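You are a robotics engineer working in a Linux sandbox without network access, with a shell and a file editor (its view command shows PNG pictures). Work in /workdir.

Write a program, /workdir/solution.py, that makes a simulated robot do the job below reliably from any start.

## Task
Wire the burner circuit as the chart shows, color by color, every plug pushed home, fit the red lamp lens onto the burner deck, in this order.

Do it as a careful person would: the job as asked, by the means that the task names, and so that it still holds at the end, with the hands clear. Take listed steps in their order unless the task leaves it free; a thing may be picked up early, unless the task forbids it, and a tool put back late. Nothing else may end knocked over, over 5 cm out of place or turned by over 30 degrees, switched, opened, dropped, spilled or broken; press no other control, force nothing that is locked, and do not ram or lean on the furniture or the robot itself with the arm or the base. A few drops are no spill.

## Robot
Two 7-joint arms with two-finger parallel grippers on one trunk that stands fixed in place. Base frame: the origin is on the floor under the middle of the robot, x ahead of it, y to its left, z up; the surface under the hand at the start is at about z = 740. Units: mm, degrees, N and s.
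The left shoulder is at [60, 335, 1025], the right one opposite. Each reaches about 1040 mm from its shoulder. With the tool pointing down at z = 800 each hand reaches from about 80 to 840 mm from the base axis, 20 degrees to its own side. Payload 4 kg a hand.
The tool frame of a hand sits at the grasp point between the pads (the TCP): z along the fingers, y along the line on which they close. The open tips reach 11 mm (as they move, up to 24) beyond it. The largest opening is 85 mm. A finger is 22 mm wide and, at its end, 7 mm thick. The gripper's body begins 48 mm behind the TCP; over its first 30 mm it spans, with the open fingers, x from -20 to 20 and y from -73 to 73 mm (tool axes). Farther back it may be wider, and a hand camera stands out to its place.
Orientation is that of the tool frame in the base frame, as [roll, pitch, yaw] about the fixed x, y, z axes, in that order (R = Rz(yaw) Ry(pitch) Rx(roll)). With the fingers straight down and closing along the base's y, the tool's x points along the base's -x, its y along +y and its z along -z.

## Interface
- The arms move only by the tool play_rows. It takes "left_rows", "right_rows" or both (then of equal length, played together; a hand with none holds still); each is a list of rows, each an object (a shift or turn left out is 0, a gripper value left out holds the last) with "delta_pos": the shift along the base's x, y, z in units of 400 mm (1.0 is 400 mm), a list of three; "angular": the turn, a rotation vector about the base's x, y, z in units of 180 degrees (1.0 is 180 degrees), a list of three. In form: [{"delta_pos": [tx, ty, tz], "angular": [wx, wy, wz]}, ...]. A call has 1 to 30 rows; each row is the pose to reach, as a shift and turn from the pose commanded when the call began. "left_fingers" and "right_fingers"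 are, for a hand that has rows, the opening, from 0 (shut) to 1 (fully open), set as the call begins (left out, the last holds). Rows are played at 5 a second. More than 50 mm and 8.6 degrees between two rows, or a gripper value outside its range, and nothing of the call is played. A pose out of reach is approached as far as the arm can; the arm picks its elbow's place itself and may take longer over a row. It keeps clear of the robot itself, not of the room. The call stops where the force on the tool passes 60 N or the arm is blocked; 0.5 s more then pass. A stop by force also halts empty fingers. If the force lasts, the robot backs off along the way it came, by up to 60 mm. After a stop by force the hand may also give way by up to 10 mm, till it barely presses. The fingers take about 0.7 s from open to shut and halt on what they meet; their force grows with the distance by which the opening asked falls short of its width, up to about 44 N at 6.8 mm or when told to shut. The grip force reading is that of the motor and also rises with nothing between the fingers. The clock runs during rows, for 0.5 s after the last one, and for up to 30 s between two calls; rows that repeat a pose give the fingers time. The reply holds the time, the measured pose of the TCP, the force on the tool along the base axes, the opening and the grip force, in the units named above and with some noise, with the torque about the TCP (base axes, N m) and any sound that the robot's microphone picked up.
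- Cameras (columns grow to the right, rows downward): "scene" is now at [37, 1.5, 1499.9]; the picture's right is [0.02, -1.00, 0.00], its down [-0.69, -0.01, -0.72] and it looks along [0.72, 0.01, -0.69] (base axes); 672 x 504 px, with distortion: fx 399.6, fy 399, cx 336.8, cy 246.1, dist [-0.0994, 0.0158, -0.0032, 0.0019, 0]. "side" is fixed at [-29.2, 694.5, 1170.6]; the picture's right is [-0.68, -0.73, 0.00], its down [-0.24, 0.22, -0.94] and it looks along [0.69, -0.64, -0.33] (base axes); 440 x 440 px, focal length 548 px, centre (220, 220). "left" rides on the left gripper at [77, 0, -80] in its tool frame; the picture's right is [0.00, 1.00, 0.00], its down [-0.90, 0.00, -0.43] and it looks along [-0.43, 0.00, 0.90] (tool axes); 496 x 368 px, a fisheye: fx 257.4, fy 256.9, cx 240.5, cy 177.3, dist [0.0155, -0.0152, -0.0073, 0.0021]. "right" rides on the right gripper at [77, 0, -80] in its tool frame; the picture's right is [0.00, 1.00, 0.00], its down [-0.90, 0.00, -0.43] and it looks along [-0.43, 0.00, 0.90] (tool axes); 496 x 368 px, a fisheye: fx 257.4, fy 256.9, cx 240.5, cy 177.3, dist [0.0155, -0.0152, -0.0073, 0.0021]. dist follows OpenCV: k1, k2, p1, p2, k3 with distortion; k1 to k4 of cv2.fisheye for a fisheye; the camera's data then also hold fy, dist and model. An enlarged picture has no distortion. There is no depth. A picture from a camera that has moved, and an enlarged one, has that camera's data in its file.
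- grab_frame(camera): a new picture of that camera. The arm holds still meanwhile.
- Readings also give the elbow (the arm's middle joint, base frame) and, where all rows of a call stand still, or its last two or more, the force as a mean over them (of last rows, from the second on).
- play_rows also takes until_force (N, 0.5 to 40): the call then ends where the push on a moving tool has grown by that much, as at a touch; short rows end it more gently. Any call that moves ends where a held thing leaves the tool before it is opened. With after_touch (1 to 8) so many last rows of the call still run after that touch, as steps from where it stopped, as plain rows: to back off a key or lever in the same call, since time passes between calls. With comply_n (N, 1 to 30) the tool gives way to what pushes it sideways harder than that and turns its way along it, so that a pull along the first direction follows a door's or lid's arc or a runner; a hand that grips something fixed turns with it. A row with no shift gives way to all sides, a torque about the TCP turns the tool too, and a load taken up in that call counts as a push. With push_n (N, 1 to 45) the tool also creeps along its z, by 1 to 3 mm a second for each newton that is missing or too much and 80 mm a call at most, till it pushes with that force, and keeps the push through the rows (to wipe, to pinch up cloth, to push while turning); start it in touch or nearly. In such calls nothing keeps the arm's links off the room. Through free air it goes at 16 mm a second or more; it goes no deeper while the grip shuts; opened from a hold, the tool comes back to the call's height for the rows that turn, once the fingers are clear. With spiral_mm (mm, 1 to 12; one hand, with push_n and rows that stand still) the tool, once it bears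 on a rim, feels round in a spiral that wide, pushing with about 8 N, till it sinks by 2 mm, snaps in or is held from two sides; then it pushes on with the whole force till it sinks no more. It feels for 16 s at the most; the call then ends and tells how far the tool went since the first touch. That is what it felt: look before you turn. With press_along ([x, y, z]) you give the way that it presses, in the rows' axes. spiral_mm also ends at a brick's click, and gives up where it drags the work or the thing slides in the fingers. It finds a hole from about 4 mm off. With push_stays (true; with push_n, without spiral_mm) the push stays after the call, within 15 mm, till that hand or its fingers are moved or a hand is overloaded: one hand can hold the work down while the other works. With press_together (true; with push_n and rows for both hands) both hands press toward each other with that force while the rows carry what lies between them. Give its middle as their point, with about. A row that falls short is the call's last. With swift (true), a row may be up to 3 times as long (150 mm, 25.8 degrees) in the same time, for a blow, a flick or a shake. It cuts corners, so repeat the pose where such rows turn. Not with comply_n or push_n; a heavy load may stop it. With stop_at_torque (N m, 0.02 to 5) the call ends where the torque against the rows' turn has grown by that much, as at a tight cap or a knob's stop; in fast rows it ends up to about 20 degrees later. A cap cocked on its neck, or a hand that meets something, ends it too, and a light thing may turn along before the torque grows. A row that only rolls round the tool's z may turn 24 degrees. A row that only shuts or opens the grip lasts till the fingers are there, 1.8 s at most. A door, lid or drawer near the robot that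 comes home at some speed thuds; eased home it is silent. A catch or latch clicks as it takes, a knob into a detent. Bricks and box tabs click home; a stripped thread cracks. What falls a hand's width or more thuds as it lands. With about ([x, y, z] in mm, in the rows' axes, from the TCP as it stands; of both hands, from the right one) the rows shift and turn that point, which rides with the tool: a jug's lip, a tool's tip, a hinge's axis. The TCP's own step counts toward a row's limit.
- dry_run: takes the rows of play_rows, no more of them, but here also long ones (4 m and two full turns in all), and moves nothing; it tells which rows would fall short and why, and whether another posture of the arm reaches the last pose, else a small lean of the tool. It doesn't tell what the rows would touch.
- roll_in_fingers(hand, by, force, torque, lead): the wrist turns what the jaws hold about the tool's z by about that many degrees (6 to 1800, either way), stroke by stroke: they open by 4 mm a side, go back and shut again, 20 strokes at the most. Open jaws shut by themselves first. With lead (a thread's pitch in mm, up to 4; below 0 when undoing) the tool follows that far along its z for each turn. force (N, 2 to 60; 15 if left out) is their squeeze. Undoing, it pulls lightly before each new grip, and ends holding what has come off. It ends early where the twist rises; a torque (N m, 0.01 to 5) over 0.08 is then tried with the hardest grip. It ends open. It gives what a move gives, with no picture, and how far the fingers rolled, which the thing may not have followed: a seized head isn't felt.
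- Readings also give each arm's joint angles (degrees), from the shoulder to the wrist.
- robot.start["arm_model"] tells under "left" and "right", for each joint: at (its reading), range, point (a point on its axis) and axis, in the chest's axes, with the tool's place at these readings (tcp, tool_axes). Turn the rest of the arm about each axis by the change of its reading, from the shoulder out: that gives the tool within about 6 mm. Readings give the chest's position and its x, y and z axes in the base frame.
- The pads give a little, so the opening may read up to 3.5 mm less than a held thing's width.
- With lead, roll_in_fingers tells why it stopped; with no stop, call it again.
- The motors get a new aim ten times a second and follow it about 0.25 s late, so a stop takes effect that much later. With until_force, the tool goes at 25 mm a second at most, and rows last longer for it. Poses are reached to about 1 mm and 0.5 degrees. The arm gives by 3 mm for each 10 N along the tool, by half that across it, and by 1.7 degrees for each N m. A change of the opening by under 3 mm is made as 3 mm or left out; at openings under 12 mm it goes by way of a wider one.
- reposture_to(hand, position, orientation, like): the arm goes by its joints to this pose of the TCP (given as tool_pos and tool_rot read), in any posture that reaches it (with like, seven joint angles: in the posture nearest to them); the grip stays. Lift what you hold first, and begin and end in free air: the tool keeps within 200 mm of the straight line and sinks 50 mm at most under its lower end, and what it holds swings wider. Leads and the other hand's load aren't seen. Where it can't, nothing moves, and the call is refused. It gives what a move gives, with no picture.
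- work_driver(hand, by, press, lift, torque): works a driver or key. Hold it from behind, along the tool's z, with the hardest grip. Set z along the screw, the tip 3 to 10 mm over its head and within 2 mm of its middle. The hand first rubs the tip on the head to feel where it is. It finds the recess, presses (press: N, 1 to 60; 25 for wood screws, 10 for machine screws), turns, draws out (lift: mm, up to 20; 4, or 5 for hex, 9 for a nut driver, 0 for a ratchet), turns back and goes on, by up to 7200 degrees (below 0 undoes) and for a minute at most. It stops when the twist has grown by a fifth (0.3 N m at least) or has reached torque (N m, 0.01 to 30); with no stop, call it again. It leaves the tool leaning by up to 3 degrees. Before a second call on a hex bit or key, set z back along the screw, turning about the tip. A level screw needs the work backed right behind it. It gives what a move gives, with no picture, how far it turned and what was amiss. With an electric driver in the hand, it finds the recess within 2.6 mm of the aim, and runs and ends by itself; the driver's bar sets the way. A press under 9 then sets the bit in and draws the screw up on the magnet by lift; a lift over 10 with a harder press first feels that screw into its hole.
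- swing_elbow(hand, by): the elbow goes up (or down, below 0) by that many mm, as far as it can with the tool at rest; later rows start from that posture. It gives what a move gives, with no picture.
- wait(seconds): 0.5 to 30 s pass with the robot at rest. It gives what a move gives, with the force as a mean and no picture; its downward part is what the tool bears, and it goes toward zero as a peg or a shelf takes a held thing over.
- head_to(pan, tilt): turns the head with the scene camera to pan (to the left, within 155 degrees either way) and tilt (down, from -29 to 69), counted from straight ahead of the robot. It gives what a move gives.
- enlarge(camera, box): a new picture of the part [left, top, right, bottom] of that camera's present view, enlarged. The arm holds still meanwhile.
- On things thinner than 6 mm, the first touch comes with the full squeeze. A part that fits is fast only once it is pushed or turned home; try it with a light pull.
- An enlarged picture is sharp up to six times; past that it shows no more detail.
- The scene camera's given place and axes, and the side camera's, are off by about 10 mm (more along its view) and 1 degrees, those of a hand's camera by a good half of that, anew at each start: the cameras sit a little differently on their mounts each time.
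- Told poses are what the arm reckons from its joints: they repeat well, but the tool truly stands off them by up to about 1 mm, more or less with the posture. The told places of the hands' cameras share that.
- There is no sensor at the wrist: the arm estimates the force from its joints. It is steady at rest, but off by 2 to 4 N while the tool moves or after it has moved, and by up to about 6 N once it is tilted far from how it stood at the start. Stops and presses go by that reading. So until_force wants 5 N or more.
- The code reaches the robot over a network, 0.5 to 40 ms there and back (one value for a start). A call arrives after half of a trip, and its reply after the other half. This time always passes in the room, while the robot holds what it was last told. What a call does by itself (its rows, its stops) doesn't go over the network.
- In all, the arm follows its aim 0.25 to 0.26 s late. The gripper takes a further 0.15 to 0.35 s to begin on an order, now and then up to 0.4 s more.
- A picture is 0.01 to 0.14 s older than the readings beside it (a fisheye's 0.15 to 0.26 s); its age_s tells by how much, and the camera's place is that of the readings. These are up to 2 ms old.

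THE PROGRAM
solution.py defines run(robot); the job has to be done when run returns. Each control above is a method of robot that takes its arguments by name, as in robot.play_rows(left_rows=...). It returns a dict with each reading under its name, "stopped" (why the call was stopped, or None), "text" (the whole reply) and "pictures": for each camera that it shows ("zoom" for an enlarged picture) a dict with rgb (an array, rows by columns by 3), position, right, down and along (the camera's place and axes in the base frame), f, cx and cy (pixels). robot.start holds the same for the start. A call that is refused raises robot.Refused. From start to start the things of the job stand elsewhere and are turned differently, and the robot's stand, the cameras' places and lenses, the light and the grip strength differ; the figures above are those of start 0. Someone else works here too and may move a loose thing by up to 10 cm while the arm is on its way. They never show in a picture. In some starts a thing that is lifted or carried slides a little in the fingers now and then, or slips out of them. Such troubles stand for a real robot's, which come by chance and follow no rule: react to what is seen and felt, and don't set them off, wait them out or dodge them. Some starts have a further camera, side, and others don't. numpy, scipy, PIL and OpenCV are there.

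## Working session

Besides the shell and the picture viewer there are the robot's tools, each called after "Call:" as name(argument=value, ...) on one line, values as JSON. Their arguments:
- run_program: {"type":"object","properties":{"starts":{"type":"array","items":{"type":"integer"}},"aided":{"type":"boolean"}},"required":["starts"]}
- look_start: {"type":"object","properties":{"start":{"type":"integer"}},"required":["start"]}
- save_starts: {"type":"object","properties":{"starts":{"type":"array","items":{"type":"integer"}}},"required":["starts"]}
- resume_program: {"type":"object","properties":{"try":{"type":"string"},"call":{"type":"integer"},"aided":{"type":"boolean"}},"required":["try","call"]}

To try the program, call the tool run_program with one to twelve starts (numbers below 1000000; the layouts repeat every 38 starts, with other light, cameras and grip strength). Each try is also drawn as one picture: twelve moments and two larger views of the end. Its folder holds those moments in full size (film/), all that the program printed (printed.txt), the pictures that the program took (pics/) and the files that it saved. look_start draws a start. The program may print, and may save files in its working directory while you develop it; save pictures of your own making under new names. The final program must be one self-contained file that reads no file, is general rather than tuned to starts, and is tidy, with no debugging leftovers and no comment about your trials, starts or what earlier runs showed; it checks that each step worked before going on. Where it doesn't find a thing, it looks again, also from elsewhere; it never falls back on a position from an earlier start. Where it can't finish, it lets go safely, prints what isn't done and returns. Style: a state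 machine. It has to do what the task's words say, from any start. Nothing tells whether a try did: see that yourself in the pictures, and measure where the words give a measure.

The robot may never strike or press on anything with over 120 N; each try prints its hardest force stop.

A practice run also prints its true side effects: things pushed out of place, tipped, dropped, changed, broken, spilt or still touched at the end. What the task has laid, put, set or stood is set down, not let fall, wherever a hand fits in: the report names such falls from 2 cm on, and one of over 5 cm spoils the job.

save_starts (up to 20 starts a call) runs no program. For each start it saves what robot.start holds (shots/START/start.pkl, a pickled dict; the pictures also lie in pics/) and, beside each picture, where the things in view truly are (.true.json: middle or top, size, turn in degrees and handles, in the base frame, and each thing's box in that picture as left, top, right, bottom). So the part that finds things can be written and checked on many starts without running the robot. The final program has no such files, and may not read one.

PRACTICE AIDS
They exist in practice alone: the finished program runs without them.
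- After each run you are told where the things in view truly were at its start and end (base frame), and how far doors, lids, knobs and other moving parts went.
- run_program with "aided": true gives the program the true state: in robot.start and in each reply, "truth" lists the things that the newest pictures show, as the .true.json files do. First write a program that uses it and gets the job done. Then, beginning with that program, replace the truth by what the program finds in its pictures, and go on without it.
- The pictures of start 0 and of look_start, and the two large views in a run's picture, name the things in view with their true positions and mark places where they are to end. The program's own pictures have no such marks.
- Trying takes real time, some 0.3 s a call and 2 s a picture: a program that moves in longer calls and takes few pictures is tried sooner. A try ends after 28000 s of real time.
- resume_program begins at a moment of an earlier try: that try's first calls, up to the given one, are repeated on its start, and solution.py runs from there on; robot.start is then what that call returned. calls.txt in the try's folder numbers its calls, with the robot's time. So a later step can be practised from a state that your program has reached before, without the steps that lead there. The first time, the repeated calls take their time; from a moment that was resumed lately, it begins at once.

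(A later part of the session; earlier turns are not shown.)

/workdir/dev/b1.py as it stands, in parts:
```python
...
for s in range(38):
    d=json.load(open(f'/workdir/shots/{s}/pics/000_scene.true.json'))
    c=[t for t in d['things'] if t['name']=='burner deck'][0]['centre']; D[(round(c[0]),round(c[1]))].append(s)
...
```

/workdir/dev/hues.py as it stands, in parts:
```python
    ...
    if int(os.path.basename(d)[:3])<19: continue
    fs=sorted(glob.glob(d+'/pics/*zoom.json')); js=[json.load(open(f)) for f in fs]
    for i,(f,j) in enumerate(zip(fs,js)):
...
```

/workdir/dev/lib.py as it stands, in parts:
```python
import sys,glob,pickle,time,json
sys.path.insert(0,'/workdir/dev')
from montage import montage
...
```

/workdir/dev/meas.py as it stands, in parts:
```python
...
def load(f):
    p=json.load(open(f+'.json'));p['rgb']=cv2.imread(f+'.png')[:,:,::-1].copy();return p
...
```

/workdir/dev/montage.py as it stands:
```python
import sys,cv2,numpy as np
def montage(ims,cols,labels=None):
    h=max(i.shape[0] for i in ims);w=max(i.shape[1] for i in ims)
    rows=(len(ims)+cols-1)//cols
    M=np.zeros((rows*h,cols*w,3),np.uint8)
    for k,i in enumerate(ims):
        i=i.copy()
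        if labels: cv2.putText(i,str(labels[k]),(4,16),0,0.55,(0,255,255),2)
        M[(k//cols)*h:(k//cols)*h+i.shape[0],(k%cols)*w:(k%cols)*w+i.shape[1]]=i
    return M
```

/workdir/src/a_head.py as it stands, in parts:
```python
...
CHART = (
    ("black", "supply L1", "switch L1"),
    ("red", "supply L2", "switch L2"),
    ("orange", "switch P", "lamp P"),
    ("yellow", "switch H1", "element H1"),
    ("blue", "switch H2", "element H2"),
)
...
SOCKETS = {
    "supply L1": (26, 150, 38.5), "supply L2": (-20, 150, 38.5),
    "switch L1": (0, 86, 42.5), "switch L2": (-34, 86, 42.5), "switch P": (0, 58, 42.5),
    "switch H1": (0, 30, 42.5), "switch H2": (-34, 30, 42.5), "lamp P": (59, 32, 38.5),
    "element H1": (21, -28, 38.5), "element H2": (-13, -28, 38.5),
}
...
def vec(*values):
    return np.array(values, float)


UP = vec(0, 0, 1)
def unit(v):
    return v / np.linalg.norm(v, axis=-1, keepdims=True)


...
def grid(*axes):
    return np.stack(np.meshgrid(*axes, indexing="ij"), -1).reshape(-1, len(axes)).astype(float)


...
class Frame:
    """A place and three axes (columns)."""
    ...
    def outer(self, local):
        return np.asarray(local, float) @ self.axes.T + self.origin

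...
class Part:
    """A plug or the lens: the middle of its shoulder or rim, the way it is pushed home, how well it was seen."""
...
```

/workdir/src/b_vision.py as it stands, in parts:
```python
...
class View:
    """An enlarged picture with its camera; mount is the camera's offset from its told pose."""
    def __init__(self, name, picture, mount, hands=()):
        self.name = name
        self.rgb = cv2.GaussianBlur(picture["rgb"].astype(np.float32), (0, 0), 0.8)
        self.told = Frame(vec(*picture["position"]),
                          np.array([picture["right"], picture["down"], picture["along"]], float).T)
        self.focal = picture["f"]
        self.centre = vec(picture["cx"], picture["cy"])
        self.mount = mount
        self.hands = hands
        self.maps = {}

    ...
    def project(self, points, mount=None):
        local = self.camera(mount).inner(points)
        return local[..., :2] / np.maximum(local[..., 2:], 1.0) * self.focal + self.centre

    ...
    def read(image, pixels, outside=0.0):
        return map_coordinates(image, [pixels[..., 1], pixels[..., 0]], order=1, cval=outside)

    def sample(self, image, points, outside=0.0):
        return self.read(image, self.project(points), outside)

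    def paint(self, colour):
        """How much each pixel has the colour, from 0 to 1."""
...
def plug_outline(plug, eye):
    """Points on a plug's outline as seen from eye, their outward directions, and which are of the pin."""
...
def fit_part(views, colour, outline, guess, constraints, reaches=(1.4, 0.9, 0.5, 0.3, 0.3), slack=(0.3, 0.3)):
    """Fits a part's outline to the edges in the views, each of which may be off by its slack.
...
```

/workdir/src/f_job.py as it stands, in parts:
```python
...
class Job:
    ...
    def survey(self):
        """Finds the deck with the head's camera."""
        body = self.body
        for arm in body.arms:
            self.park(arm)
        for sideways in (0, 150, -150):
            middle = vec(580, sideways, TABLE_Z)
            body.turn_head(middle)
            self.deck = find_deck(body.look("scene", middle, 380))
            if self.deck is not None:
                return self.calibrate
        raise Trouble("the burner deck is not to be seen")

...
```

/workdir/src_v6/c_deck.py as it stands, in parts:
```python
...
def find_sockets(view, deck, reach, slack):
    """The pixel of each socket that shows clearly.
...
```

```bash
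cd /workdir && cmp solution.py dev/solution_038.py && cat dev/hooks.py && tail -42 runs/036_start64/log.txt | cut -c1-220
```

```text
# ================= development hooks (not part of the final program) =================
import pickle as _pk, time as _tm, traceback as _tb, os as _os
np.set_printoptions(suppress=True, precision=1, linewidth=200)
_D = dict(n=0, truth=[], job=None, pic=0)
def _log(*a):
    with open('log.txt', 'a') as f: print(*a, file=f)
_call = Body.call
def _hcall(self, control, **kw):
    _D['n'] += 1
    try: r = _call(self, control, **kw)
    except Trouble as e:
        _log('  #%d REFUSED' % _D['n'], e); raise
    if control in ('enlarge', 'grab_frame'):
        _D['truth'] = r.get('truth', []); _D['pic'] = r['pictures'].get('zoom'); return r
    if control == 'head_to': return r
    ex = {k[:40]: str(v)[:70] for k, v in r.items() if k not in self.robot.start and 'allow' not in k and 'mean force' not in k and 'stops so far' not in k}
    s = '  #%d %.0fs %s' % (_D['n'], r['clock'], control[:4])
    for arm in self.arms:
        if arm.name + '_rows' in kw or kw.get('hand') == arm.name or (control == 'wait' and arm.held is not None):
            s += ' %s%s F%s w%.1f' % (arm.name[0].upper(), arm.tool.origin, arm.force.round(), arm.opening)
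            s += ' sw%.0f' % arm.swivel
            if control in ('reposture_to', 'swing_elbow') or any('reach' in k for k in r): s += ' q%s' % np.round(r[arm.name + '_joint angles']).astype(int)
            elif arm.held is not None and (arm.upright or not _D['job'].wires):
                d = arm.held.out_of(arm.tool).face - (_D['job'].socket(arm) if _D['job'].wires else _D['job'].deck.outer(LAMP))
                if length(d) < 35: s += ' REL%s' % d
    _log(s, {k: v for k, v in kw.items() if k in ('until_force', 'push_n', 'spiral_mm')} or '', ex or '', 'STOP ' + str(r['stopped'])[:60] if r['stopped'] else '')
    return r
Body.call = _hcall
_look = Body.look
def _hlook(self, name, point, radius):
    v = _look(self, name, point, radius); v.n = _D['n']; v.truth = _D['truth']
    _os.makedirs('v', exist_ok=True)
    _pk.dump(dict(name=name, picture=_D['pic'], mount=v.mount.copy(), truth=v.truth, point=point,
                  hands=[(t.origin, t.axes, o) for t, o in v.hands], state=_D.get('state'),
                  colour=_D['job'].colour, seated=set(_D['job'].seated),
                  deck=None if _D['job'].deck is None else (_D['job'].deck.origin, _D['job'].deck.axes)), open('v/%04d.pkl' % v.n, 'wb'))
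    return v
Body.look = _hlook
def _vs(view, colour, p):
    T = [t for t in view.truth if t['name'] == colour + ' bullet plug']
    s = '%s tilt %.1f az %.0f s%.2f' % (p.at(-9), angle_between(p.axis, -UP), azimuth_of(p.axis), p.score)
    if T:
        t = min(T, key=lambda t: length(p.at(-9) - t['centre'])); s += ' err%s truetilt %d' % (p.at(-9) - t['centre'], t['tilt'])
    return s
def _wrap(name, show):
    f = globals()[name]
    def g(*a, **k):
        t = _tm.process_time(); r = f(*a, **k); _log('   >', name, '%.1fs' % (_tm.process_time() - t), show(r, *a)); return r
    globals()[name] = g
def _keep(views, r, lens=False):
    with open('fits.pkl', 'ab') as f: _pk.dump(([v.n for v in views], [(p.face, p.axis, p.score) for p in r], lens), f)
    return [v.n for v in views]
_wrap('fit_part', lambda r, views, c, o, *a: '%s %s' % (_keep(views, [r], o is lens_outline), _vs(views[-1], c if o is plug_outline else 'none', r)))
_wrap('lens_spots', lambda r, view, *a: '%s %s' % (view.n, [(p.face.round().tolist(), round(p.score, 2)) for p in r[:3]]))
_wrap('hanging_plug', lambda r, views, c, *a: r and '%s %s' % ([v.n for v in views], _vs(views[-1], c, r)))
_wrap('lying_plugs', lambda r, view, c, *a: '%s %s' % (_keep([view], r), ' | '.join(_vs(view, c, p) for p in r[:3])))
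_wrap('find_deck', lambda r, *a: r and (r.origin, azimuth_of(r.axes[:, 0])))
_wrap('adjust', lambda r, s, d, m: (r[0].origin, round(azimuth_of(r[0].axes[:, 0]), 2), round(r[1], 2), [len(x[1]) for x in s], m))
_wrap('socket_shift', lambda r, v, *a: (v.n, r))
def _state(name):
    f = getattr(Job, name)
    def g(self, *a):
        _D['job'] = self; _D['state'] = name; _log('==', name, self.wires[0][0] if self.wires else '', 'after #%d' % _D['n'])
        try: return f(self, *a)
        except Exception as e:
            _log('!! TROUBLE', name, e if isinstance(e, Trouble) else _tb.format_exc()); raise
    g.__name__ = name; setattr(Job, name, g)
for _n in 'survey calibrate locate_chart find_wire inspect_wire grasp_wire lay_wire check_work turn_lens lift_wire catch_plug change_over measure_plugs insert_plug check_wires hang_wire unplug reseat recover find_lens inspect_lens raise_lens lift_lens fit_lens check_lens give_up finish'.split():
    if hasattr(Job, _n): _state(_n)
_wrap('find_chart', lambda r, v, d: (d.inner(r.origin), round((azimuth_of(r.axes[:, 0]) + 180) % 360 - 180, 1)))
  #554 753s play R[ 470.3 -197.8  911.3] F[-1. -1. -0.] w30.2 sw76   
   > lens_spots 0.0s 555 [([523.0, -150.0, 739.0], 0.84)]
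  #557 756s swin R[ 470.2 -198.1  910.8] F[-0.  1.  0.] w30.2 sw32 q[-39  31 -67 122  47  28 -17]   
  #558 758s play R[ 554.5 -124.1  912. ] F[ 0.  0. -1.] w30.2 sw30   
   > lens_spots 0.0s 559 [([520.0, -152.0, 739.0], 0.91)]
   > fit_part 0.2s [556, 560] [ 521.9 -150.7  749. ] tilt 0.1 az 348 s0.94
== lift_lens  after #560
  #561 760s play R[ 514.9 -152.9  846. ] F[-1. -2. -1.] w27.7 sw13   
  #562 764s swin R[ 515.6 -153.1  845.6] F[-2.  0.  0.] w27.7 sw80 q[-25  73 -93 119  97  78 -77]   
  #563 766s play R[ 515.5 -153.1  805.3] F[-1.  1. -1.] w27.7 sw80 {'until_force': 10}  
   > fit_part 0.1s [564] [ 521.8 -150.7  748.9] tilt 0.1 az 350 s0.83
  #565 769s play R[ 515.4 -153.   770.6] F[-1.  0.  1.] w27.7 sw80 {'until_force': 8}  
  #566 770s play R[ 515.5 -153.1  770.6] F[-1.  0.  1.] w15.8 sw80   
== fit_lens  after #566
  #567 773s play R[ 515.5 -152.6  962.8] F[-0. -0. -0.] w15.8 sw80   
  #568 777s play L[675.2 171.4 967.8] F[-1.  0.  2.] w20.2 sw84 R[675.9  63.5 968.3] F[ 0. -1. -0.] w15.8 sw79   
   > fit_part 0.2s [569, 570] [682.6  64.4 947.1] tilt 0.3 az 210 s0.94
  #571 780s play L[518.4 274.2 970. ] F[-2. -1.  1.] w20.2 sw89   
  #572 782s play R[680.   63.9 849.8] F[-2. -0.  2.] w15.8 sw78   
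  #573 784s play R[680.   63.1 820.5] F[-1.  0.  1.] w15.8 sw78 REL[-15.8  -0.8  13. ] {'until_force': 8}  
  #574 786s play R[700.1  64.  820.4] F[-2.  1.  1.] w15.8 sw78 REL[ 4.3  0.1 12.9]   
  #575 787s play R[695.9  68.6 820.1] F[ 2. -1. -0.] w15.8 sw78 REL[ 0.1  4.7 12.6]   
  #576 788s play R[691.5  63.5 820.3] F[ 1.  0. -1.] w15.8 sw78 REL[-4.3 -0.4 12.8]   
  #577 789s play R[695.7  59.4 820.5] F[-2.  2. -1.] w15.8 sw77 REL[-0.1 -4.5 13. ]   
  #578 790s play R[700.5  64.  819.9] F[-2.  1. -1.] w15.8 sw78 REL[ 4.7  0.1 12.4]   
  #579 791s play R[696.3  63.4 820.5] F[-1.  1. -1.] w15.8 sw79 REL[ 0.6 -0.5 13. ]   
   > fit_part 0.1s [580] [703.4  64.1 799.2] tilt 0.3 az 228 s0.84
  #581 793s play R[695.7  64.  809.2] F[-3.  0.  7.] w15.8 sw78 REL[ 0.4 -0.1  1.7] {'push_n': 7}  
  #582 796s play R[695.2  63.9 809. ] F[-3.  0. 18.] w15.8 sw78 REL[ 0.3 -0.1  1.6] {'push_n': 18}  
  #583 798s play R[694.7  63.4 806.2] F[-1.  0. 27.] w15.8 sw77 REL[ 0.2 -0.5 -1.1] {'push_n': 28} {'heard': 'snap'} 
  #584 800s play R[695.6  63.6 806.3] F[-1.  1.  1.] w15.5 sw77 REL[ 0.2 -0.6 -1.3] {'push_n': 2}  
  #585 802s play R[695.4  63.6 806.7] F[-1.  1.  2.] w23.0 sw77 REL[ 0.  -0.6 -0.9]   
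  #586 803s play R[695.5  64.1 831. ] F[-2.  0. -1.] w23.8 sw76   
  #587 806s play R[643.6  52.6 950. ] F[-2. -0. -1.] w23.8 sw76   
== check_work  after #587
  #588 807s play L[517.5 274.4 969. ] F[-1. -0.  1.] w20.2 sw89   
  #589 818s repo R[ 518.  -185.5  969.5] F[ 0.  2. -1.] w23.8 sw78 q[ -46   62 -104  118   81   60  138]   
== finish  after #594
  #595 821s play L[517.8 274.4 969.4] F[-2. -0.  1.] w29.9 sw89   
  #596 824s repo L[ 379.4  439.7 1020.2] F[1. 0. 0.] w29.9 sw80 q[ -88   53 -127  125   62   81  118]   
  #597 825s play R[ 518.  -185.4  969.5] F[ 0.  1. -1.] w30.2 sw78   
  #598 828s repo R[ 379.9 -440.5 1020.2] F[ 0. -0. -1.] w30.2 sw81 q[ -88   54 -127  125   62   81  118]   
```

```bash
cd /workdir && python - <<'EOF'
import glob,re,numpy as np,pickle,json
for f in sorted(glob.glob('runs/0[23]*/log.txt')):
    L=open(f).read().split('\n')
    idx=[i for i,l in enumerate(L) if l.startswith('== fit_lens')]
    if not idx: continue
    out=[]
    for i in idx:
        j=next((k for k in range(i+1,len(L)) if L[k].startswith('==')),len(L))
        fs=[]
        for l in L[i:j]:
            if 'push_n' in l: continue
            m=re.findall(r'F\[([^\]]*)\]',l)
            if m: fs.append(max(np.linalg.norm([float(x) for x in g.split()]) for g in m))
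        out.append('%.0f%s'%(max(fs,default=0),'S' if any('STOP' in l for l in L[i:j]) else ''))
    print(f.split('/')[1],out,end=' | ')
print()
v=sorted(glob.glob('runs/036_start64/v/*.pkl'))[-1]
print([ (t['name'],t['centre']) for t in pickle.load(open(v,'rb'))['truth'] if 'plug' in t['name']])
EOF
```

```text
020_start2 ['5'] | 021_start1 ['4', '3', '3', '3', '4', '4', '2', '3', '3'] | 021_start4 ['4'] | 021_start5 ['4'] | 021_start8 ['5', '5'] | 022_start3 ['2'] | 023_start14 ['5'] | 023_start21 ['3'] | 023_start7 ['3'] | 023_start9 ['5'] | 025_start36 ['6', '3S', '5'] | 025_start7 ['3'] | 028_start31 ['3'] | 028_start9 ['3'] | 029_start18 ['3'] | 029_start20 ['4'] | 029_start22 ['5', '4', '5S', '10', '3S', '5'] | 029_start24 ['5', '9', '4S', '4S', '5', '5', '9', '6'] | 029_start26 ['4'] | 029_start28 ['4'] | 029_start33 ['4'] | 029_start34 ['4'] | 030_start22 ['3'] | 030_start24 ['4'] | 030_start33 ['4'] | 030_start34 ['4'] | 031_start22 ['3'] | 031_start24 ['4'] | 031_start6 ['3S'] | 033_start30 ['4'] | 033_start35 ['1'] | 034_start48 ['3'] | 034_start49 ['3', '7'] | 034_start50 ['4S'] | 034_start51 ['3'] | 034_start53 ['2'] | 034_start54 ['3'] | 034_start60 ['5'] | 034_start62 ['5'] | 036_start1005 ['6'] | 036_start2033 ['4'] | 036_start64 ['3'] | 036_start66 ['3', '2', '3', '4', '3'] | 
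[('black bullet plug', [674.0, 145.0, 787.0]), ('black bullet plug', [648.0, 81.0, 791.0]), ('red bullet plug', [628.0, 145.0, 787.0]), ('red bullet plug', [614.0, 81.0, 791.0]), ('orange bullet plug', [707.0, 27.0, 787.0]), ('orange bullet plug', [648.0, 53.0, 791.0]), ('yellow bullet plug', [669.0, -33.0, 787.0]), ('yellow bullet plug', [648.0, 25.0, 791.0]), ('blue bullet plug', [635.0, -33.0, 787.0]), ('blue bullet plug', [614.0, 25.0, 791.0])]
```

```bash
cd /workdir && python - <<'EOF'
import glob,cv2,numpy as np
rows=[]
for s in ('72216','102624','83619','91221'):
    fs=sorted(glob.glob(f'runs/038_start{s}/pics/*zoom.png'))[-2:]
    L,R=[cv2.imread(f) for f in fs]
    a=cv2.resize(L[130:280,130:330],None,fx=3,fy=3,interpolation=cv2.INTER_CUBIC)
    b=cv2.resize(R[130:280,210:410],None,fx=3,fy=3,interpolation=cv2.INTER_CUBIC)
    im=np.hstack([a,b]); im=(255*(im/255)**0.7).astype(np.uint8); cv2.putText(im,s,(5,20),0,0.7,(0,255,0),2); rows.append(im)
cv2.imwrite('view/a.png',np.vstack(rows))
EOF
python - <<'EOF'
import json,glob
f=sorted(glob.glob('/workdir/shots/0/pics/*.true.json'))[0]; print(open(f).read()[:900])
EOF
```

```text
{"time_s": 0.0, "things": [{"name": "black wire", "centre": [826.0, 325.0, 743.0], "corners": [[784.0, 267.0, 745.0], [826.0, 254.0, 745.0], [857.0, 369.0, 742.0], [827.0, 381.0, 742.0]], "top_z": 745.0, "box": [283, 260, 333, 284]}, {"name": "black bullet plug", "centre": [778.0, 247.0, 745.0], "size": [11.0, 11.0, 46.0], "yaw": 157.0, "tilt": 90, "foot_top_z": [740.0, 751.0], "box": [273, 258, 292, 266]}, {"name": "black bullet plug", "centre": [820.0, 234.0, 745.0], "size": [11.0, 11.0, 46.0], "yaw": -13.0, "tilt": 90, "foot_top_z": [740.0, 751.0], "box": [265, 271, 284, 277]}, {"name": "red wire", "centre": [657.0, 303.0, 743.0], "corners":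 [[638.0, 354.0, 742.0], [638.0, 235.0, 745.0], [682.0, 237.0, 745.0], [668.0, 357.0, 742.0]], "top_z": 745.0, "box": [281, 206, 339, 231]}, {"name": "red bullet plug", "centre": [639.0, 214.0, 745.0], "size": [11.0, 11.0, 46.0], "yaw": 179.0, "til
```

View /workdir/view/a.png

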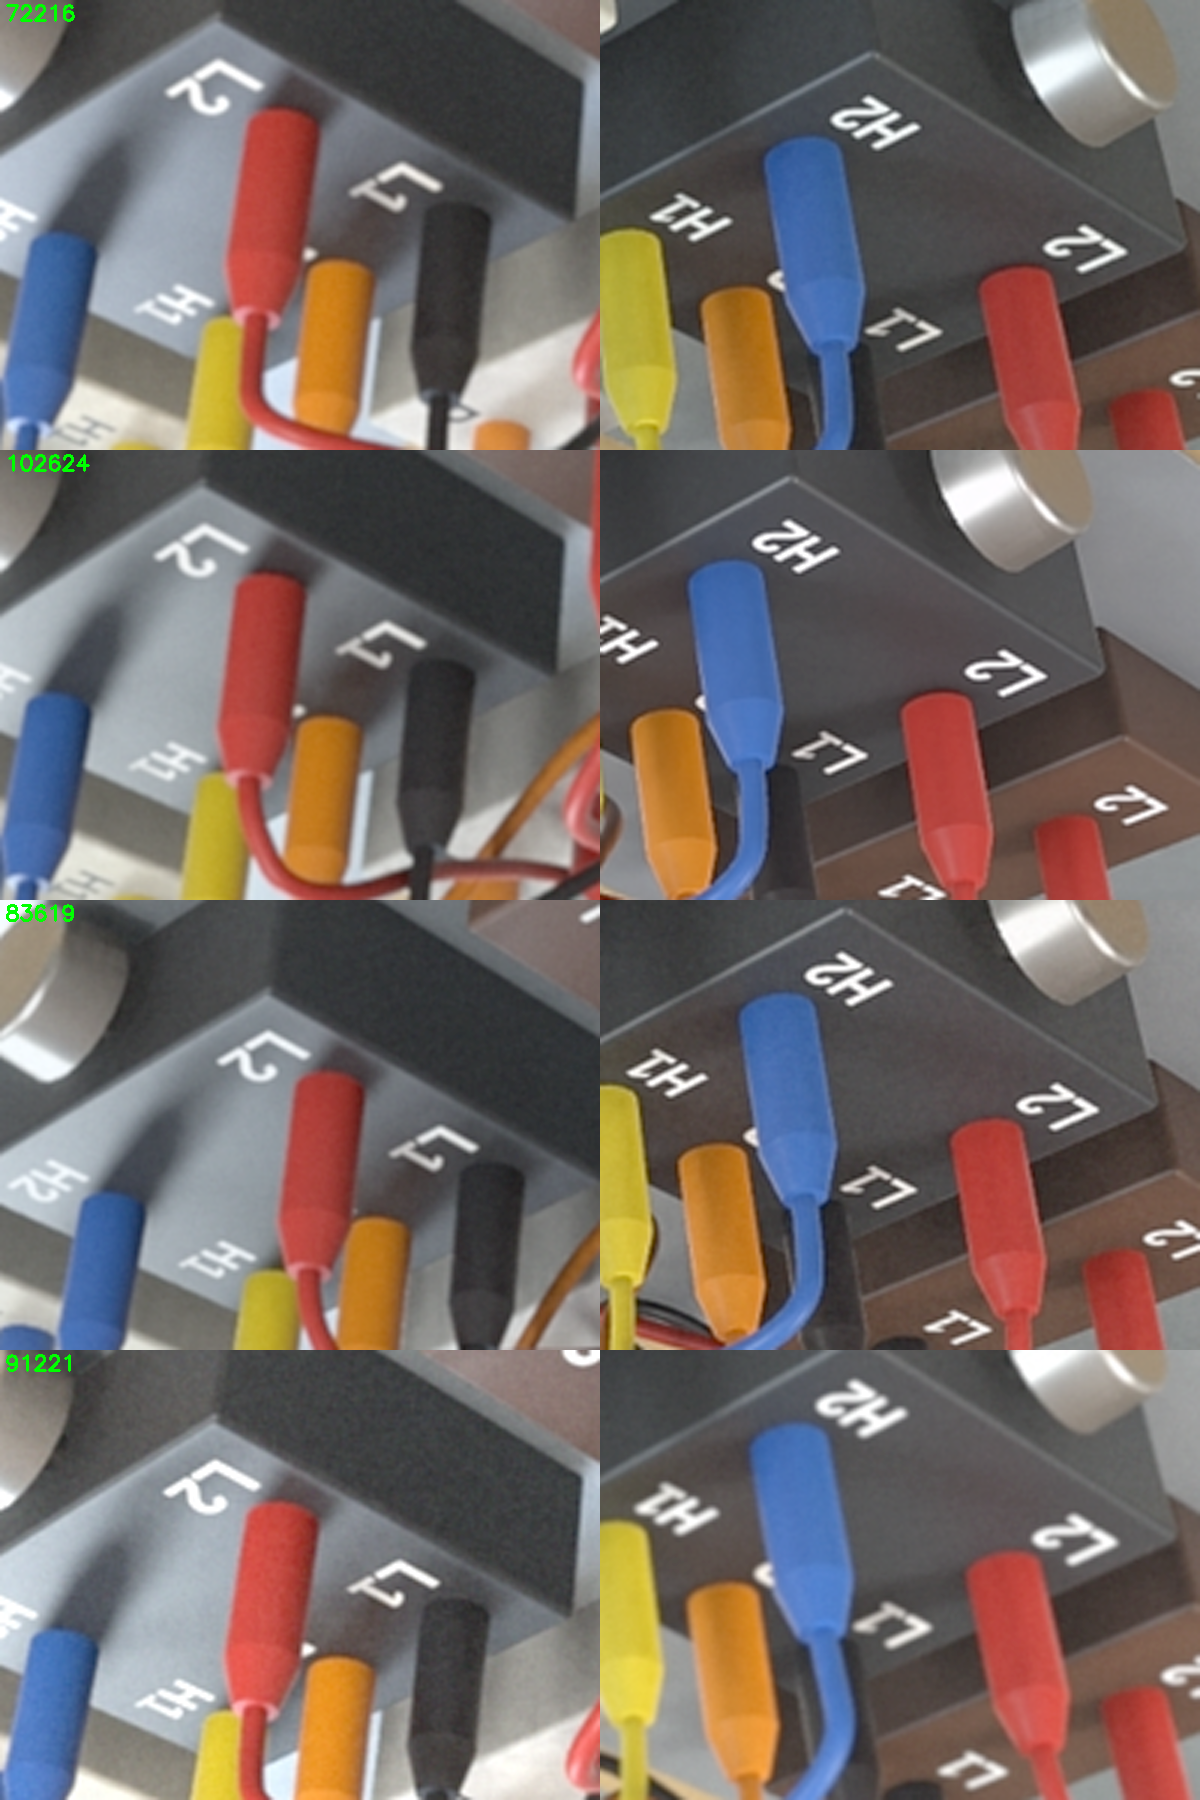

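```bash
cd /workdir && cat > dev/seat.py <<'EOF'
import sys; sys.path.insert(0,'/workdir/dev')
from lib import *
import os
COL={n:c for c,*ns in CHART for n in ns}
def load(f):
    j=json.load(open(f.replace('.png','.json'))); j['rgb']=cv2.imread(f)[...,::-1]; return View('x',j,np.zeros(6))
def heights(d):
    s=int(d.split('start')[-1])%38
    T=[t for f in glob.glob(f'/workdir/shots/{s}/pics/000_scene.true.json') for t in json.load(open(f))['things'] if t['name']=='burner deck'][0]
    deck=Frame(vec(*T['centre'][:2],740),np.eye(3))
    res={}
    for f in sorted(glob.glob(d+'/pics/*zoom.png'))[-2:]:
        v=load(f); names=[n for n in SOCKETS if COL[n]!='black']
        P={n:deck.outer(SOCKETS[n]) for n in names}
        best=None
        for m in grid(np.arange(-14,14.1,1),np.arange(-14,14.1,1)):
            v.mount[:2]=m
            sc=sum(v.sample(v.paint(COL[n]),P[n]+grid((0,),(0,),(2,10,20))).mean()-v.sample(v.paint(COL[n]),P[n]+vec(0,0,-7)[None]).mean()+sum(0.5*v.sample(v.paint(COL[n]),P[n]+UP*10+k*v.told.axes[:,0][None])[0] for k in (-4,4)) for n in names)
            if best is None or sc>best[0]: best=(sc,m)
        v.mount[:2]=best[1]
        for it,reaches in enumerate(((3,2,1.2,.6,.3),(1,.6,.3,.3))):
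            px={}
            for n in names:
                def outline(p,eye):
                    a,b,c=plug_outline(p,eye); return a[~c],b[~c],c[~c]
                g=Part(P[n],-UP)
                fit=fit_part([v],COL[n],outline,g,lambda q:np.concatenate([(q.face-g.face)/5,[(q.face-g.face)@unit(g.face-v.told.origin)/0.1],q.axis[:2]/0.002]),reaches,(0.01,))
                if fit.score>0.5: px[n]=v.project(fit.face)
            use=[n for n in px if n!='switch L2']
            v.mount[:]=least_squares(lambda m:np.concatenate([(v.project([P[n] for n in use],m)-[px[n] for n in use]).ravel()/0.4,m/vec(6,6,9,.6,.6,.6)]),v.mount.copy(),loss='soft_l1').x
        for n in px:
            up=v.project(P[n]+UP)-v.project(P[n]); res.setdefault(n,[]).append(round(float((px[n]-v.project(P[n]))@up/(up@up)),2))
    return res
for d in sorted(sum((glob.glob(f'/workdir/runs/{r}_start*') for r in sys.argv[1:]),[])):
    r=heights(d); print(os.path.basename(d),'switch L2',r.get('switch L2'),'supply L2',r.get('supply L2'),'H2',r.get('switch H2'))
EOF
python dev/seat.py 037 038
```

```text
037_start19000 switch L2 [-0.19, 0.18] supply L2 [-0.04, -0.11] H2 [0.04, 0.12]
037_start22801 switch L2 [0.09, 0.28] supply L2 [0.06, -0.04] H2 [0.08, 0.23]
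037_start26602 switch L2 [-0.01, 0.15] supply L2 [0.04, -0.04] H2 [0.08, 0.2]
037_start30403 switch L2 [-0.18, 0.39] supply L2 [0.02, -0.02] H2 [0.05, 0.1]
037_start34204 switch L2 [0.06, 0.26] supply L2 [0.03, 0.03] H2 [0.06, 0.26]
037_start38005 switch L2 [-0.01, 0.16] supply L2 [0.02, -0.05] H2 [0.05, 0.14]
037_start41806 switch L2 [0.03, 0.23] supply L2 [0.03, 0.1] H2 [0.05, 0.29]
037_start45609 switch L2 [0.02, 0.09] supply L2 [-0.02, -0.12] H2 [0.01, 0.13]
037_start49410 switch L2 [0.09, 0.25] supply L2 [0.06, -0.08] H2 [0.04, 0.12]
037_start53211 switch L2 [0.11, 0.06] supply L2 [0.06, -0.11] H2 [-0.03, 0.28]
037_start57012 switch L2 [-0.05, 0.23] supply L2 [0.03, -0.02] H2 [0.11, 0.3]
037_start60813 switch L2 [-0.12, 0.0] supply L2 [0.03, -0.09] H2 [-0.01, 0.19]
038_start102624 switch L2 [-0.3, 1.42] supply L2 [0.06, -0.01] H2 [0.11, 0.2]
038_start19000 switch L2 [-0.08, 0.24] supply L2 [0.02, 0.0] H2 [0.08, 0.21]
038_start64614 switch L2 [-0.04, 0.16] supply L2 [-0.01, -0.04] H2 [-0.0, 0.27]
038_start68415 switch L2 [-0.07, 0.33] supply L2 [0.02, 0.02] H2 [0.07, 0.25]
038_start72216 switch L2 [1.27, 1.35] supply L2 [0.03, -0.03] H2 [0.07, 0.18]
038_start76017 switch L2 [-0.03, 0.14] supply L2 [0.07, -0.04] H2 [-0.01, 0.18]
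038_start79818 switch L2 [-0.1, 0.18] supply L2 [0.08, 0.07] H2 [-0.03, 0.16]
038_start83619 switch L2 [0.09, 0.18] supply L2 [0.11, -0.06] H2 [-0.11, 0.17]
038_start87420 switch L2 [-0.01, 0.19] supply L2 [0.05, -0.02] H2 [0.05, 0.25]
038_start91221 switch L2 [0.01, 0.1] supply L2 [-0.03, -0.07] H2 [0.02, 0.18]
038_start95022 switch L2 [0.02, 0.19] supply L2 [0.03, 0.04] H2 [0.07, 0.27]
038_start98823 switch L2 [-0.26, -0.1] supply L2 [0.14, 0.06] H2 [-0.04, 0.09]
```

```bash
cd /workdir && cat > dev/seat2.py <<'EOF'
import sys
src=open('/workdir/dev/seat.py').read().split('for d in sorted(sum')[0]
src=src.replace('def heights(d):','def heights(d,files,done):').replace("sorted(glob.glob(d+'/pics/*zoom.png'))[-2:]","files").replace("if COL[n]!='black']","if COL[n] in done]").replace("use=[n for n in px if n!='switch L2']","use=[n for n in px if n!='switch L2']; seen=find_sockets(v,deck,3,1.5); P.update({n:deck.outer(SOCKETS[n]) for n in seen}); seen={n:p for n,p in seen.items() if COL[n] not in done and COL[n]!='black'}; px.update(seen); use+=list(seen)")
exec(src)
for d in sys.argv[1:]:
    d='/workdir/runs/'+d
    fs=sorted(glob.glob(d+'/pics/*zoom.json'),key=lambda f:int(os.path.basename(f).split('_')[0])); js=[json.load(open(f)) for f in fs]
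    idx=[i for i in range(1,len(fs)-1) if js[i-1]['position'][2]>1400 and js[i]['position'][2]<1100 and js[i+1]['position'][2]<1100 and js[i]['position'][1]-js[i+1]['position'][1]>500 and js[i]['f']>600]
    print(d,[os.path.basename(fs[i])[:3] for i in idx])
    for k,i in enumerate(idx):
        if k==0: continue
        r=heights(d,[fs[i].replace('.json','.png'),fs[i+1].replace('.json','.png')],['red','orange','yellow','blue'][:k])
        print('  after',k,r.get('switch L2'),r.get('supply L2'))
EOF
python dev/seat2.py 038_start72216 038_start102624 038_start91221; grep -n "" runs/038_start72216/calls.txt | sed -n 205,262p | cut -d: -f2 | tr '\n' ';'
```

```text
/workdir/runs/038_start72216 ['158', '278', '384', '487', '592', '647']
  after 1 [0.93, 0.99] [-0.08, -0.21]
  after 2 [0.55, 1.23] [0.07, -0.02]
  after 3 [0.96, 1.34] [0.04, 0.02]
  after 4 [0.86, 1.51] [0.02, -0.08]
  after 5 [1.27, 1.35] [0.03, -0.03]
/workdir/runs/038_start102624 ['157', '270', '386', '491', '595', '659']
  after 1 [1.14, 1.39] [-0.1, -0.22]
  after 2 [1.09, 1.45] [0.07, -0.02]
  after 3 [1.44, 1.54] [0.06, 0.02]
  after 4 [1.41, 1.69] [0.05, -0.04]
  after 5 [-0.3, 1.42] [0.06, -0.01]
/workdir/runs/038_start91221 ['158', '269', '373', '480', '583', '645']
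  after 1 [-0.27, -0.15] [-0.08, -0.14]
  after 2 [-0.39, -0.09] [-0.01, -0.08]
  after 3 [-0.04, 0.02] [0.02, -0.04]
  after 4 [-0.1, 0.24] [0.02, 0.03]
  after 5 [0.01, 0.1] [-0.03, -0.07]
205 288.2 s play_rows;206 289.9 s play_rows;207 289.9 s enlarge;208 291.4 s play_rows;209 293.7 s play_rows;210 296.0 s play_rows;211 298.4 s play_rows;212 300.1 s play_rows;213 302.0 s play_rows;214 303.6 s play_rows;215 304.7 s play_rows;216 305.4 s play_rows;217 307.1 s play_rows;218 308.8 s play_rows;219 308.8 s enlarge;220 310.8 s play_rows;221 313.1 s play_rows;222 313.1 s enlarge;223 313.1 s enlarge;224 314.9 s play_rows;225 316.3 s swing_elbow;226 317.6 s play_rows;227 318.9 s play_rows;228 320.6 s play_rows;229 320.6 s enlarge;230 322.0 s play_rows;231 324.3 s play_rows;232 326.6 s play_rows;233 328.9 s play_rows;234 330.6 s play_rows;235 332.5 s play_rows;236 334.1 s play_rows;237 335.7 s swing_elbow;238 337.5 s play_rows;239 338.2 s play_rows;240 338.9 s play_rows;241 340.1 s head_to;242 340.1 s grab_frame;243 340.1 s enlarge;244 340.1 s enlarge;245 340.1 s enlarge;246 342.6 s reposture_to;247 345.4 s reposture_to;248 346.7 s head_to;249 346.7 s grab_frame;250 346.7 s enlarge;251 348.6 s head_to;252 348.6 s grab_frame;253 348.7 s enlarge;254 350.1 s head_to;255 350.1 s grab_frame;256 350.2 s enlarge;257 355.3 s reposture_to;258 356.6 s play_rows;259 356.6 s enlarge;260 358.7 s play_rows;261 361.2 s play_rows;262 361.2 s enlarge;
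```

```bash
cd /workdir && python - <<'EOF'
import glob,pickle,os,collections
for d in sorted(glob.glob('runs/0[123]*')):
    vs=sorted(glob.glob(d+'/v/*.pkl'))
    if not vs: continue
    c=collections.Counter(); n=0
    for v in vs[-3:]:
        D=pickle.load(open(v,'rb'))
        for t in D['truth']:
            if 'bullet' in t['name'] and t.get('tilt',90)<10:
                n+=1
                if t['centre'][2] not in (791,787): c[(t['name'],tuple(t['centre']),t['tilt'])]+=1
    if c: print(d,n,dict(c))
EOF
cat dev/pushes.py | head -30; grep -n "push_n" runs/036_start64/log.txt | cut -c1-150 | head -48
```

```text
runs/011_start0 6 {('black bullet plug', (478.0, -100.0, 909.0), 2): 2, ('black bullet plug', (477.0, -190.0, 908.0), 0): 2, ('black bullet plug', (670.0, 147.0, 816.0), 1): 1, ('black bullet plug', (644.0, -5.0, 867.0), 1): 1}
runs/012_start0 11 {('red bullet plug', (442.0, -175.0, 1079.0), 1): 3, ('red bullet plug', (438.0, -136.0, 886.0), 9): 1, ('red bullet plug', (438.0, -137.0, 886.0), 9): 1}
runs/014_start0 30 {('blue bullet plug', (594.0, -52.0, 924.0), 1): 1, ('blue bullet plug', (594.0, 45.0, 923.0), 1): 1, ('blue bullet plug', (635.0, -33.0, 814.0), 1): 1, ('blue bullet plug', (605.0, 117.0, 872.0), 0): 1, ('blue bullet plug', (614.0, 20.0, 826.0), 1): 1}
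runs/021_start1 30 {('blue bullet plug', (585.0, 17.0, 788.0), 0): 3}
runs/025_start18 27 {('blue bullet plug', (432.0, -80.0, 840.0), 5): 2, ('blue bullet plug', (434.0, -30.0, 878.0), 6): 1}
runs/025_start31 10 {('red bullet plug', (420.0, 180.0, 928.0), 1): 2, ('red bullet plug', (421.0, 85.0, 929.0), 1): 2}
runs/028_start31 30 {('yellow bullet plug', (519.0, 17.0, 788.0), 0): 3}
runs/028_start9 30 {('black bullet plug', (624.0, 95.0, 788.0), 0): 3}
runs/033_start25 6 {('black bullet plug', (674.0, 145.0, 788.0), 0): 3}
runs/034_start54 30 {('orange bullet plug', (707.0, 27.0, 788.0), 0): 3}
import sys,re,glob
for d in sorted(sum([glob.glob('/workdir/runs/%s*'%r) for r in sys.argv[1:]],[])):
    try: L=open(d+'/log.txt').read().split('\n')
    except: continue
    out=[];snap=None;state='';z=[]
    for l in L:
        if l.startswith('=='): state=l.split()[1]
        m=re.search(r"'push_n': (\d+)",l)
        if m:
            f=int(m.group(1)); r=re.search(r'REL\[([^\]]*)\]',l); zz=float(r.group(1).split()[-1]) if r else 99
            if 'snap' in l or 'click' in l: snap=f
            if f==2: out.append('%s%s(%.1f)'%('LENS' if 'lens' in state else '',snap,zz)); snap=None
    print(d.split('/')[-1],' '.join(out))
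105:  #106 160s play L[662.9 152.5 815. ] F[-1. -0.  7.] w10.8 sw91 REL[ 0.2 -0.1  7.5] {'push_n': 7}  
106:  #107 162s play L[662.4 152.8 806.8] F[-0.  1. 17.] w10.8 sw91 REL[ 0.1 -0.1 -0.5] {'push_n': 18} {'heard': 'snap'} 
107:  #108 165s play L[662.9 152.7 806.8] F[-2. -1.  3.] w10.8 sw90 REL[ 0.1  0.  -0.7] {'push_n': 2}  
119:  #118 179s play R[640.1  75.1 822.6] F[3. 1. 6.] w10.1 sw63 REL[ 0.7  1.1 10. ] {'push_n': 7}  
120:  #119 181s play R[640.   75.  817.3] F[ 0. -2. 18.] w10.1 sw62 REL[0.8 1.2 4.8] {'push_n': 18}  
121:  #120 184s play R[639.3  74.6 812.2] F[-1. -1. 28.] w10.1 sw62 REL[ 0.3  1.  -0.2] {'push_n': 28} {'heard': 'snap'} 
122:  #121 186s play R[639.9  75.  812.4] F[2. 3. 2.] w10.1 sw62 REL[ 0.4  1.  -0.2] {'push_n': 2}  
212:  #208 292s play L[617.  152.4 817. ] F[-1.  0.  7.] w10.8 sw91 REL[0.3 0.  9.6] {'push_n': 7}  
213:  #209 294s play L[616.  152.7 810.9] F[-1.  2. 17.] w10.8 sw91 REL[-0.2  0.1  3.7] {'push_n': 18}  
214:  #210 296s play L[615.9 153.  806.3] F[ 3. -3. 28.] w10.8 sw91 REL[ 0.   0.2 -0.7] {'push_n': 28} {'heard': 'snap'} 
215:  #211 299s play L[616.8 152.4 806.9] F[-2. -1.  2.] w10.8 sw89 REL[ 0.   0.1 -0.5] {'push_n': 2}  
227:  #221 313s play R[605.5  74.1 822.7] F[-0.  0.  7.] w10.4 sw62 REL[ 0.2  0.2 10. ] {'push_n': 7}  
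228:  #222 315s play R[604.9  74.  816.5] F[ 1. -0. 17.] w10.4 sw62 REL[-0.   0.3  4. ] {'push_n': 18}  
229:  #223 318s play R[604.7  74.  812.1] F[-0. -0. 29.] w10.4 sw62 REL[ 0.   0.5 -0.3] {'push_n': 28} {'heard': 'snap'} 
230:  #224 320s play R[605.5  74.2 812.2] F[2. 2. 2.] w10.4 sw61 REL[ 0.2  0.4 -0.5] {'push_n': 2}  
318:  #309 425s play L[636.4  51.3 821.9] F[-1.  3.  7.] w10.4 sw53 REL[0.4 0.2 9.7] {'push_n': 7}  
319:  #310 428s play L[635.8  51.4 816.2] F[-1.  0. 18.] w10.4 sw52 REL[0.3 0.2 4.2] {'push_n': 18}  
320:  #311 430s play L[635.3  51.5 811.3] F[ 0.  1. 28.] w10.4 sw52 REL[ 0.2  0.3 -0.5] {'push_n': 28} {'heard': 'snap'} 
321:  #312 432s play L[636.5  51.3 811.7] F[1. 1. 3.] w10.4 sw52 REL[ 0.5  0.2 -0.5] {'push_n': 2}  
334:  #323 450s play R[695.6  17.4 819.3] F[-0.  2.  6.] w10.8 sw68 REL[-0.   0.3  9.8] {'push_n': 7}  
335:  #324 452s play R[694.8  16.9 813. ] F[-1.  0. 18.] w10.8 sw67 REL[-0.6  0.   3.7] {'push_n': 18}  
336:  #325 455s play R[695.5  17.4 808.2] F[ 0.  0. 28.] w10.8 sw67 REL[ 0.5  0.8 -0.8] {'push_n': 28} {'heard': 'snap'} 
337:  #326 457s play R[696.   17.6 808.6] F[2. 2. 2.] w10.8 sw67 REL[ 0.1  0.5 -0.9] {'push_n': 2}  
426:  #412 562s play L[638.   25.  821.7] F[-1.  2.  7.] w10.8 sw42 REL[0.4 0.2 9.3] {'push_n': 7}  
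427:  #413 565s play L[637.4  25.4 816.7] F[ 0.  1. 18.] w10.8 sw42 REL[0.3 0.4 4.5] {'push_n': 18}  
428:  #414 567s play L[637.8  25.4 811.5] F[-2.  0. 27.] w10.4 sw41 REL[ 1.   0.3 -0.6] {'push_n': 28} {'heard': 'snap'} 
429:  #415 569s play L[638.7  25.3 812. ] F[-1.  0.  2.] w10.4 sw41 REL[ 1.1  0.4 -0.4] {'push_n': 2}  
442:  #426 586s play R[658.1 -41.6 816.8] F[-2. -1.  6.] w10.8 sw76 REL[-0.4  0.8  8.7] {'push_n': 7}  
443:  #427 588s play R[657.4 -42.3 811.8] F[-0.  1. 18.] w10.8 sw77 REL[-0.6  0.3  4. ] {'push_n': 18}  
444:  #428 590s play R[657.4 -42.2 806.2] F[-0. -2. 28.] w10.4 sw77 REL[-0.3  0.5 -1.4] {'push_n': 28} {'heard': 'snap'} 
445:  #429 593s play R[658.1 -41.7 806.4] F[-0. -0.  1.] w10.4 sw75 REL[-0.4  0.6 -1.7] {'push_n': 2}  
534:  #515 698s play L[603.7  25.9 819.4] F[-2.  2.  5.] w10.4 sw42 REL[0.3 0.3 6.8] {'push_n': 7}  
535:  #516 700s play L[603.1  26.2 812.2] F[-2.  2. 17.] w10.4 sw42 REL[ 0.1  0.3 -0.3] {'push_n': 18} {'heard': 'snap'} 
536:  #517 702s play L[603.7  26.1 812.4] F[-2.  0.  2.] w10.4 sw42 REL[ 0.2  0.4 -0.2] {'push_n': 2}  
549:  #528 720s play R[624.3 -41.7 814.4] F[-2.  1.  4.] w10.8 sw76 REL[0.1 0.8 6.7] {'push_n': 7}  
550:  #529 722s play R[623.7 -41.9 806.9] F[ 0.  2. 17.] w10.8 sw76 REL[-0.   0.9 -0.6] {'push_n': 18} {'heard': 'snap'} 
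551:  #530 724s play R[624.5 -41.6 807.1] F[-2.  2.  2.] w10.8 sw75 REL[ 0.2  0.9 -0.7] {'push_n': 2}  
594:  #581 793s play R[695.7  64.  809.2] F[-3.  0.  7.] w15.8 sw78 REL[ 0.4 -0.1  1.7] {'push_n': 7}  
595:  #582 796s play R[695.2  63.9 809. ] F[-3.  0. 18.] w15.8 sw78 REL[ 0.3 -0.1  1.6] {'push_n': 18}  
596:  #583 798s play R[694.7  63.4 806.2] F[-1.  0. 27.] w15.8 sw77 REL[ 0.2 -0.5 -1.1] {'push_n': 28} {'heard': 'snap'} 
597:  #584 800s play R[695.6  63.6 806.3] F[-1.  1.  1.] w15.5 sw77 REL[ 0.2 -0.6 -1.3] {'push_n': 2}  
```

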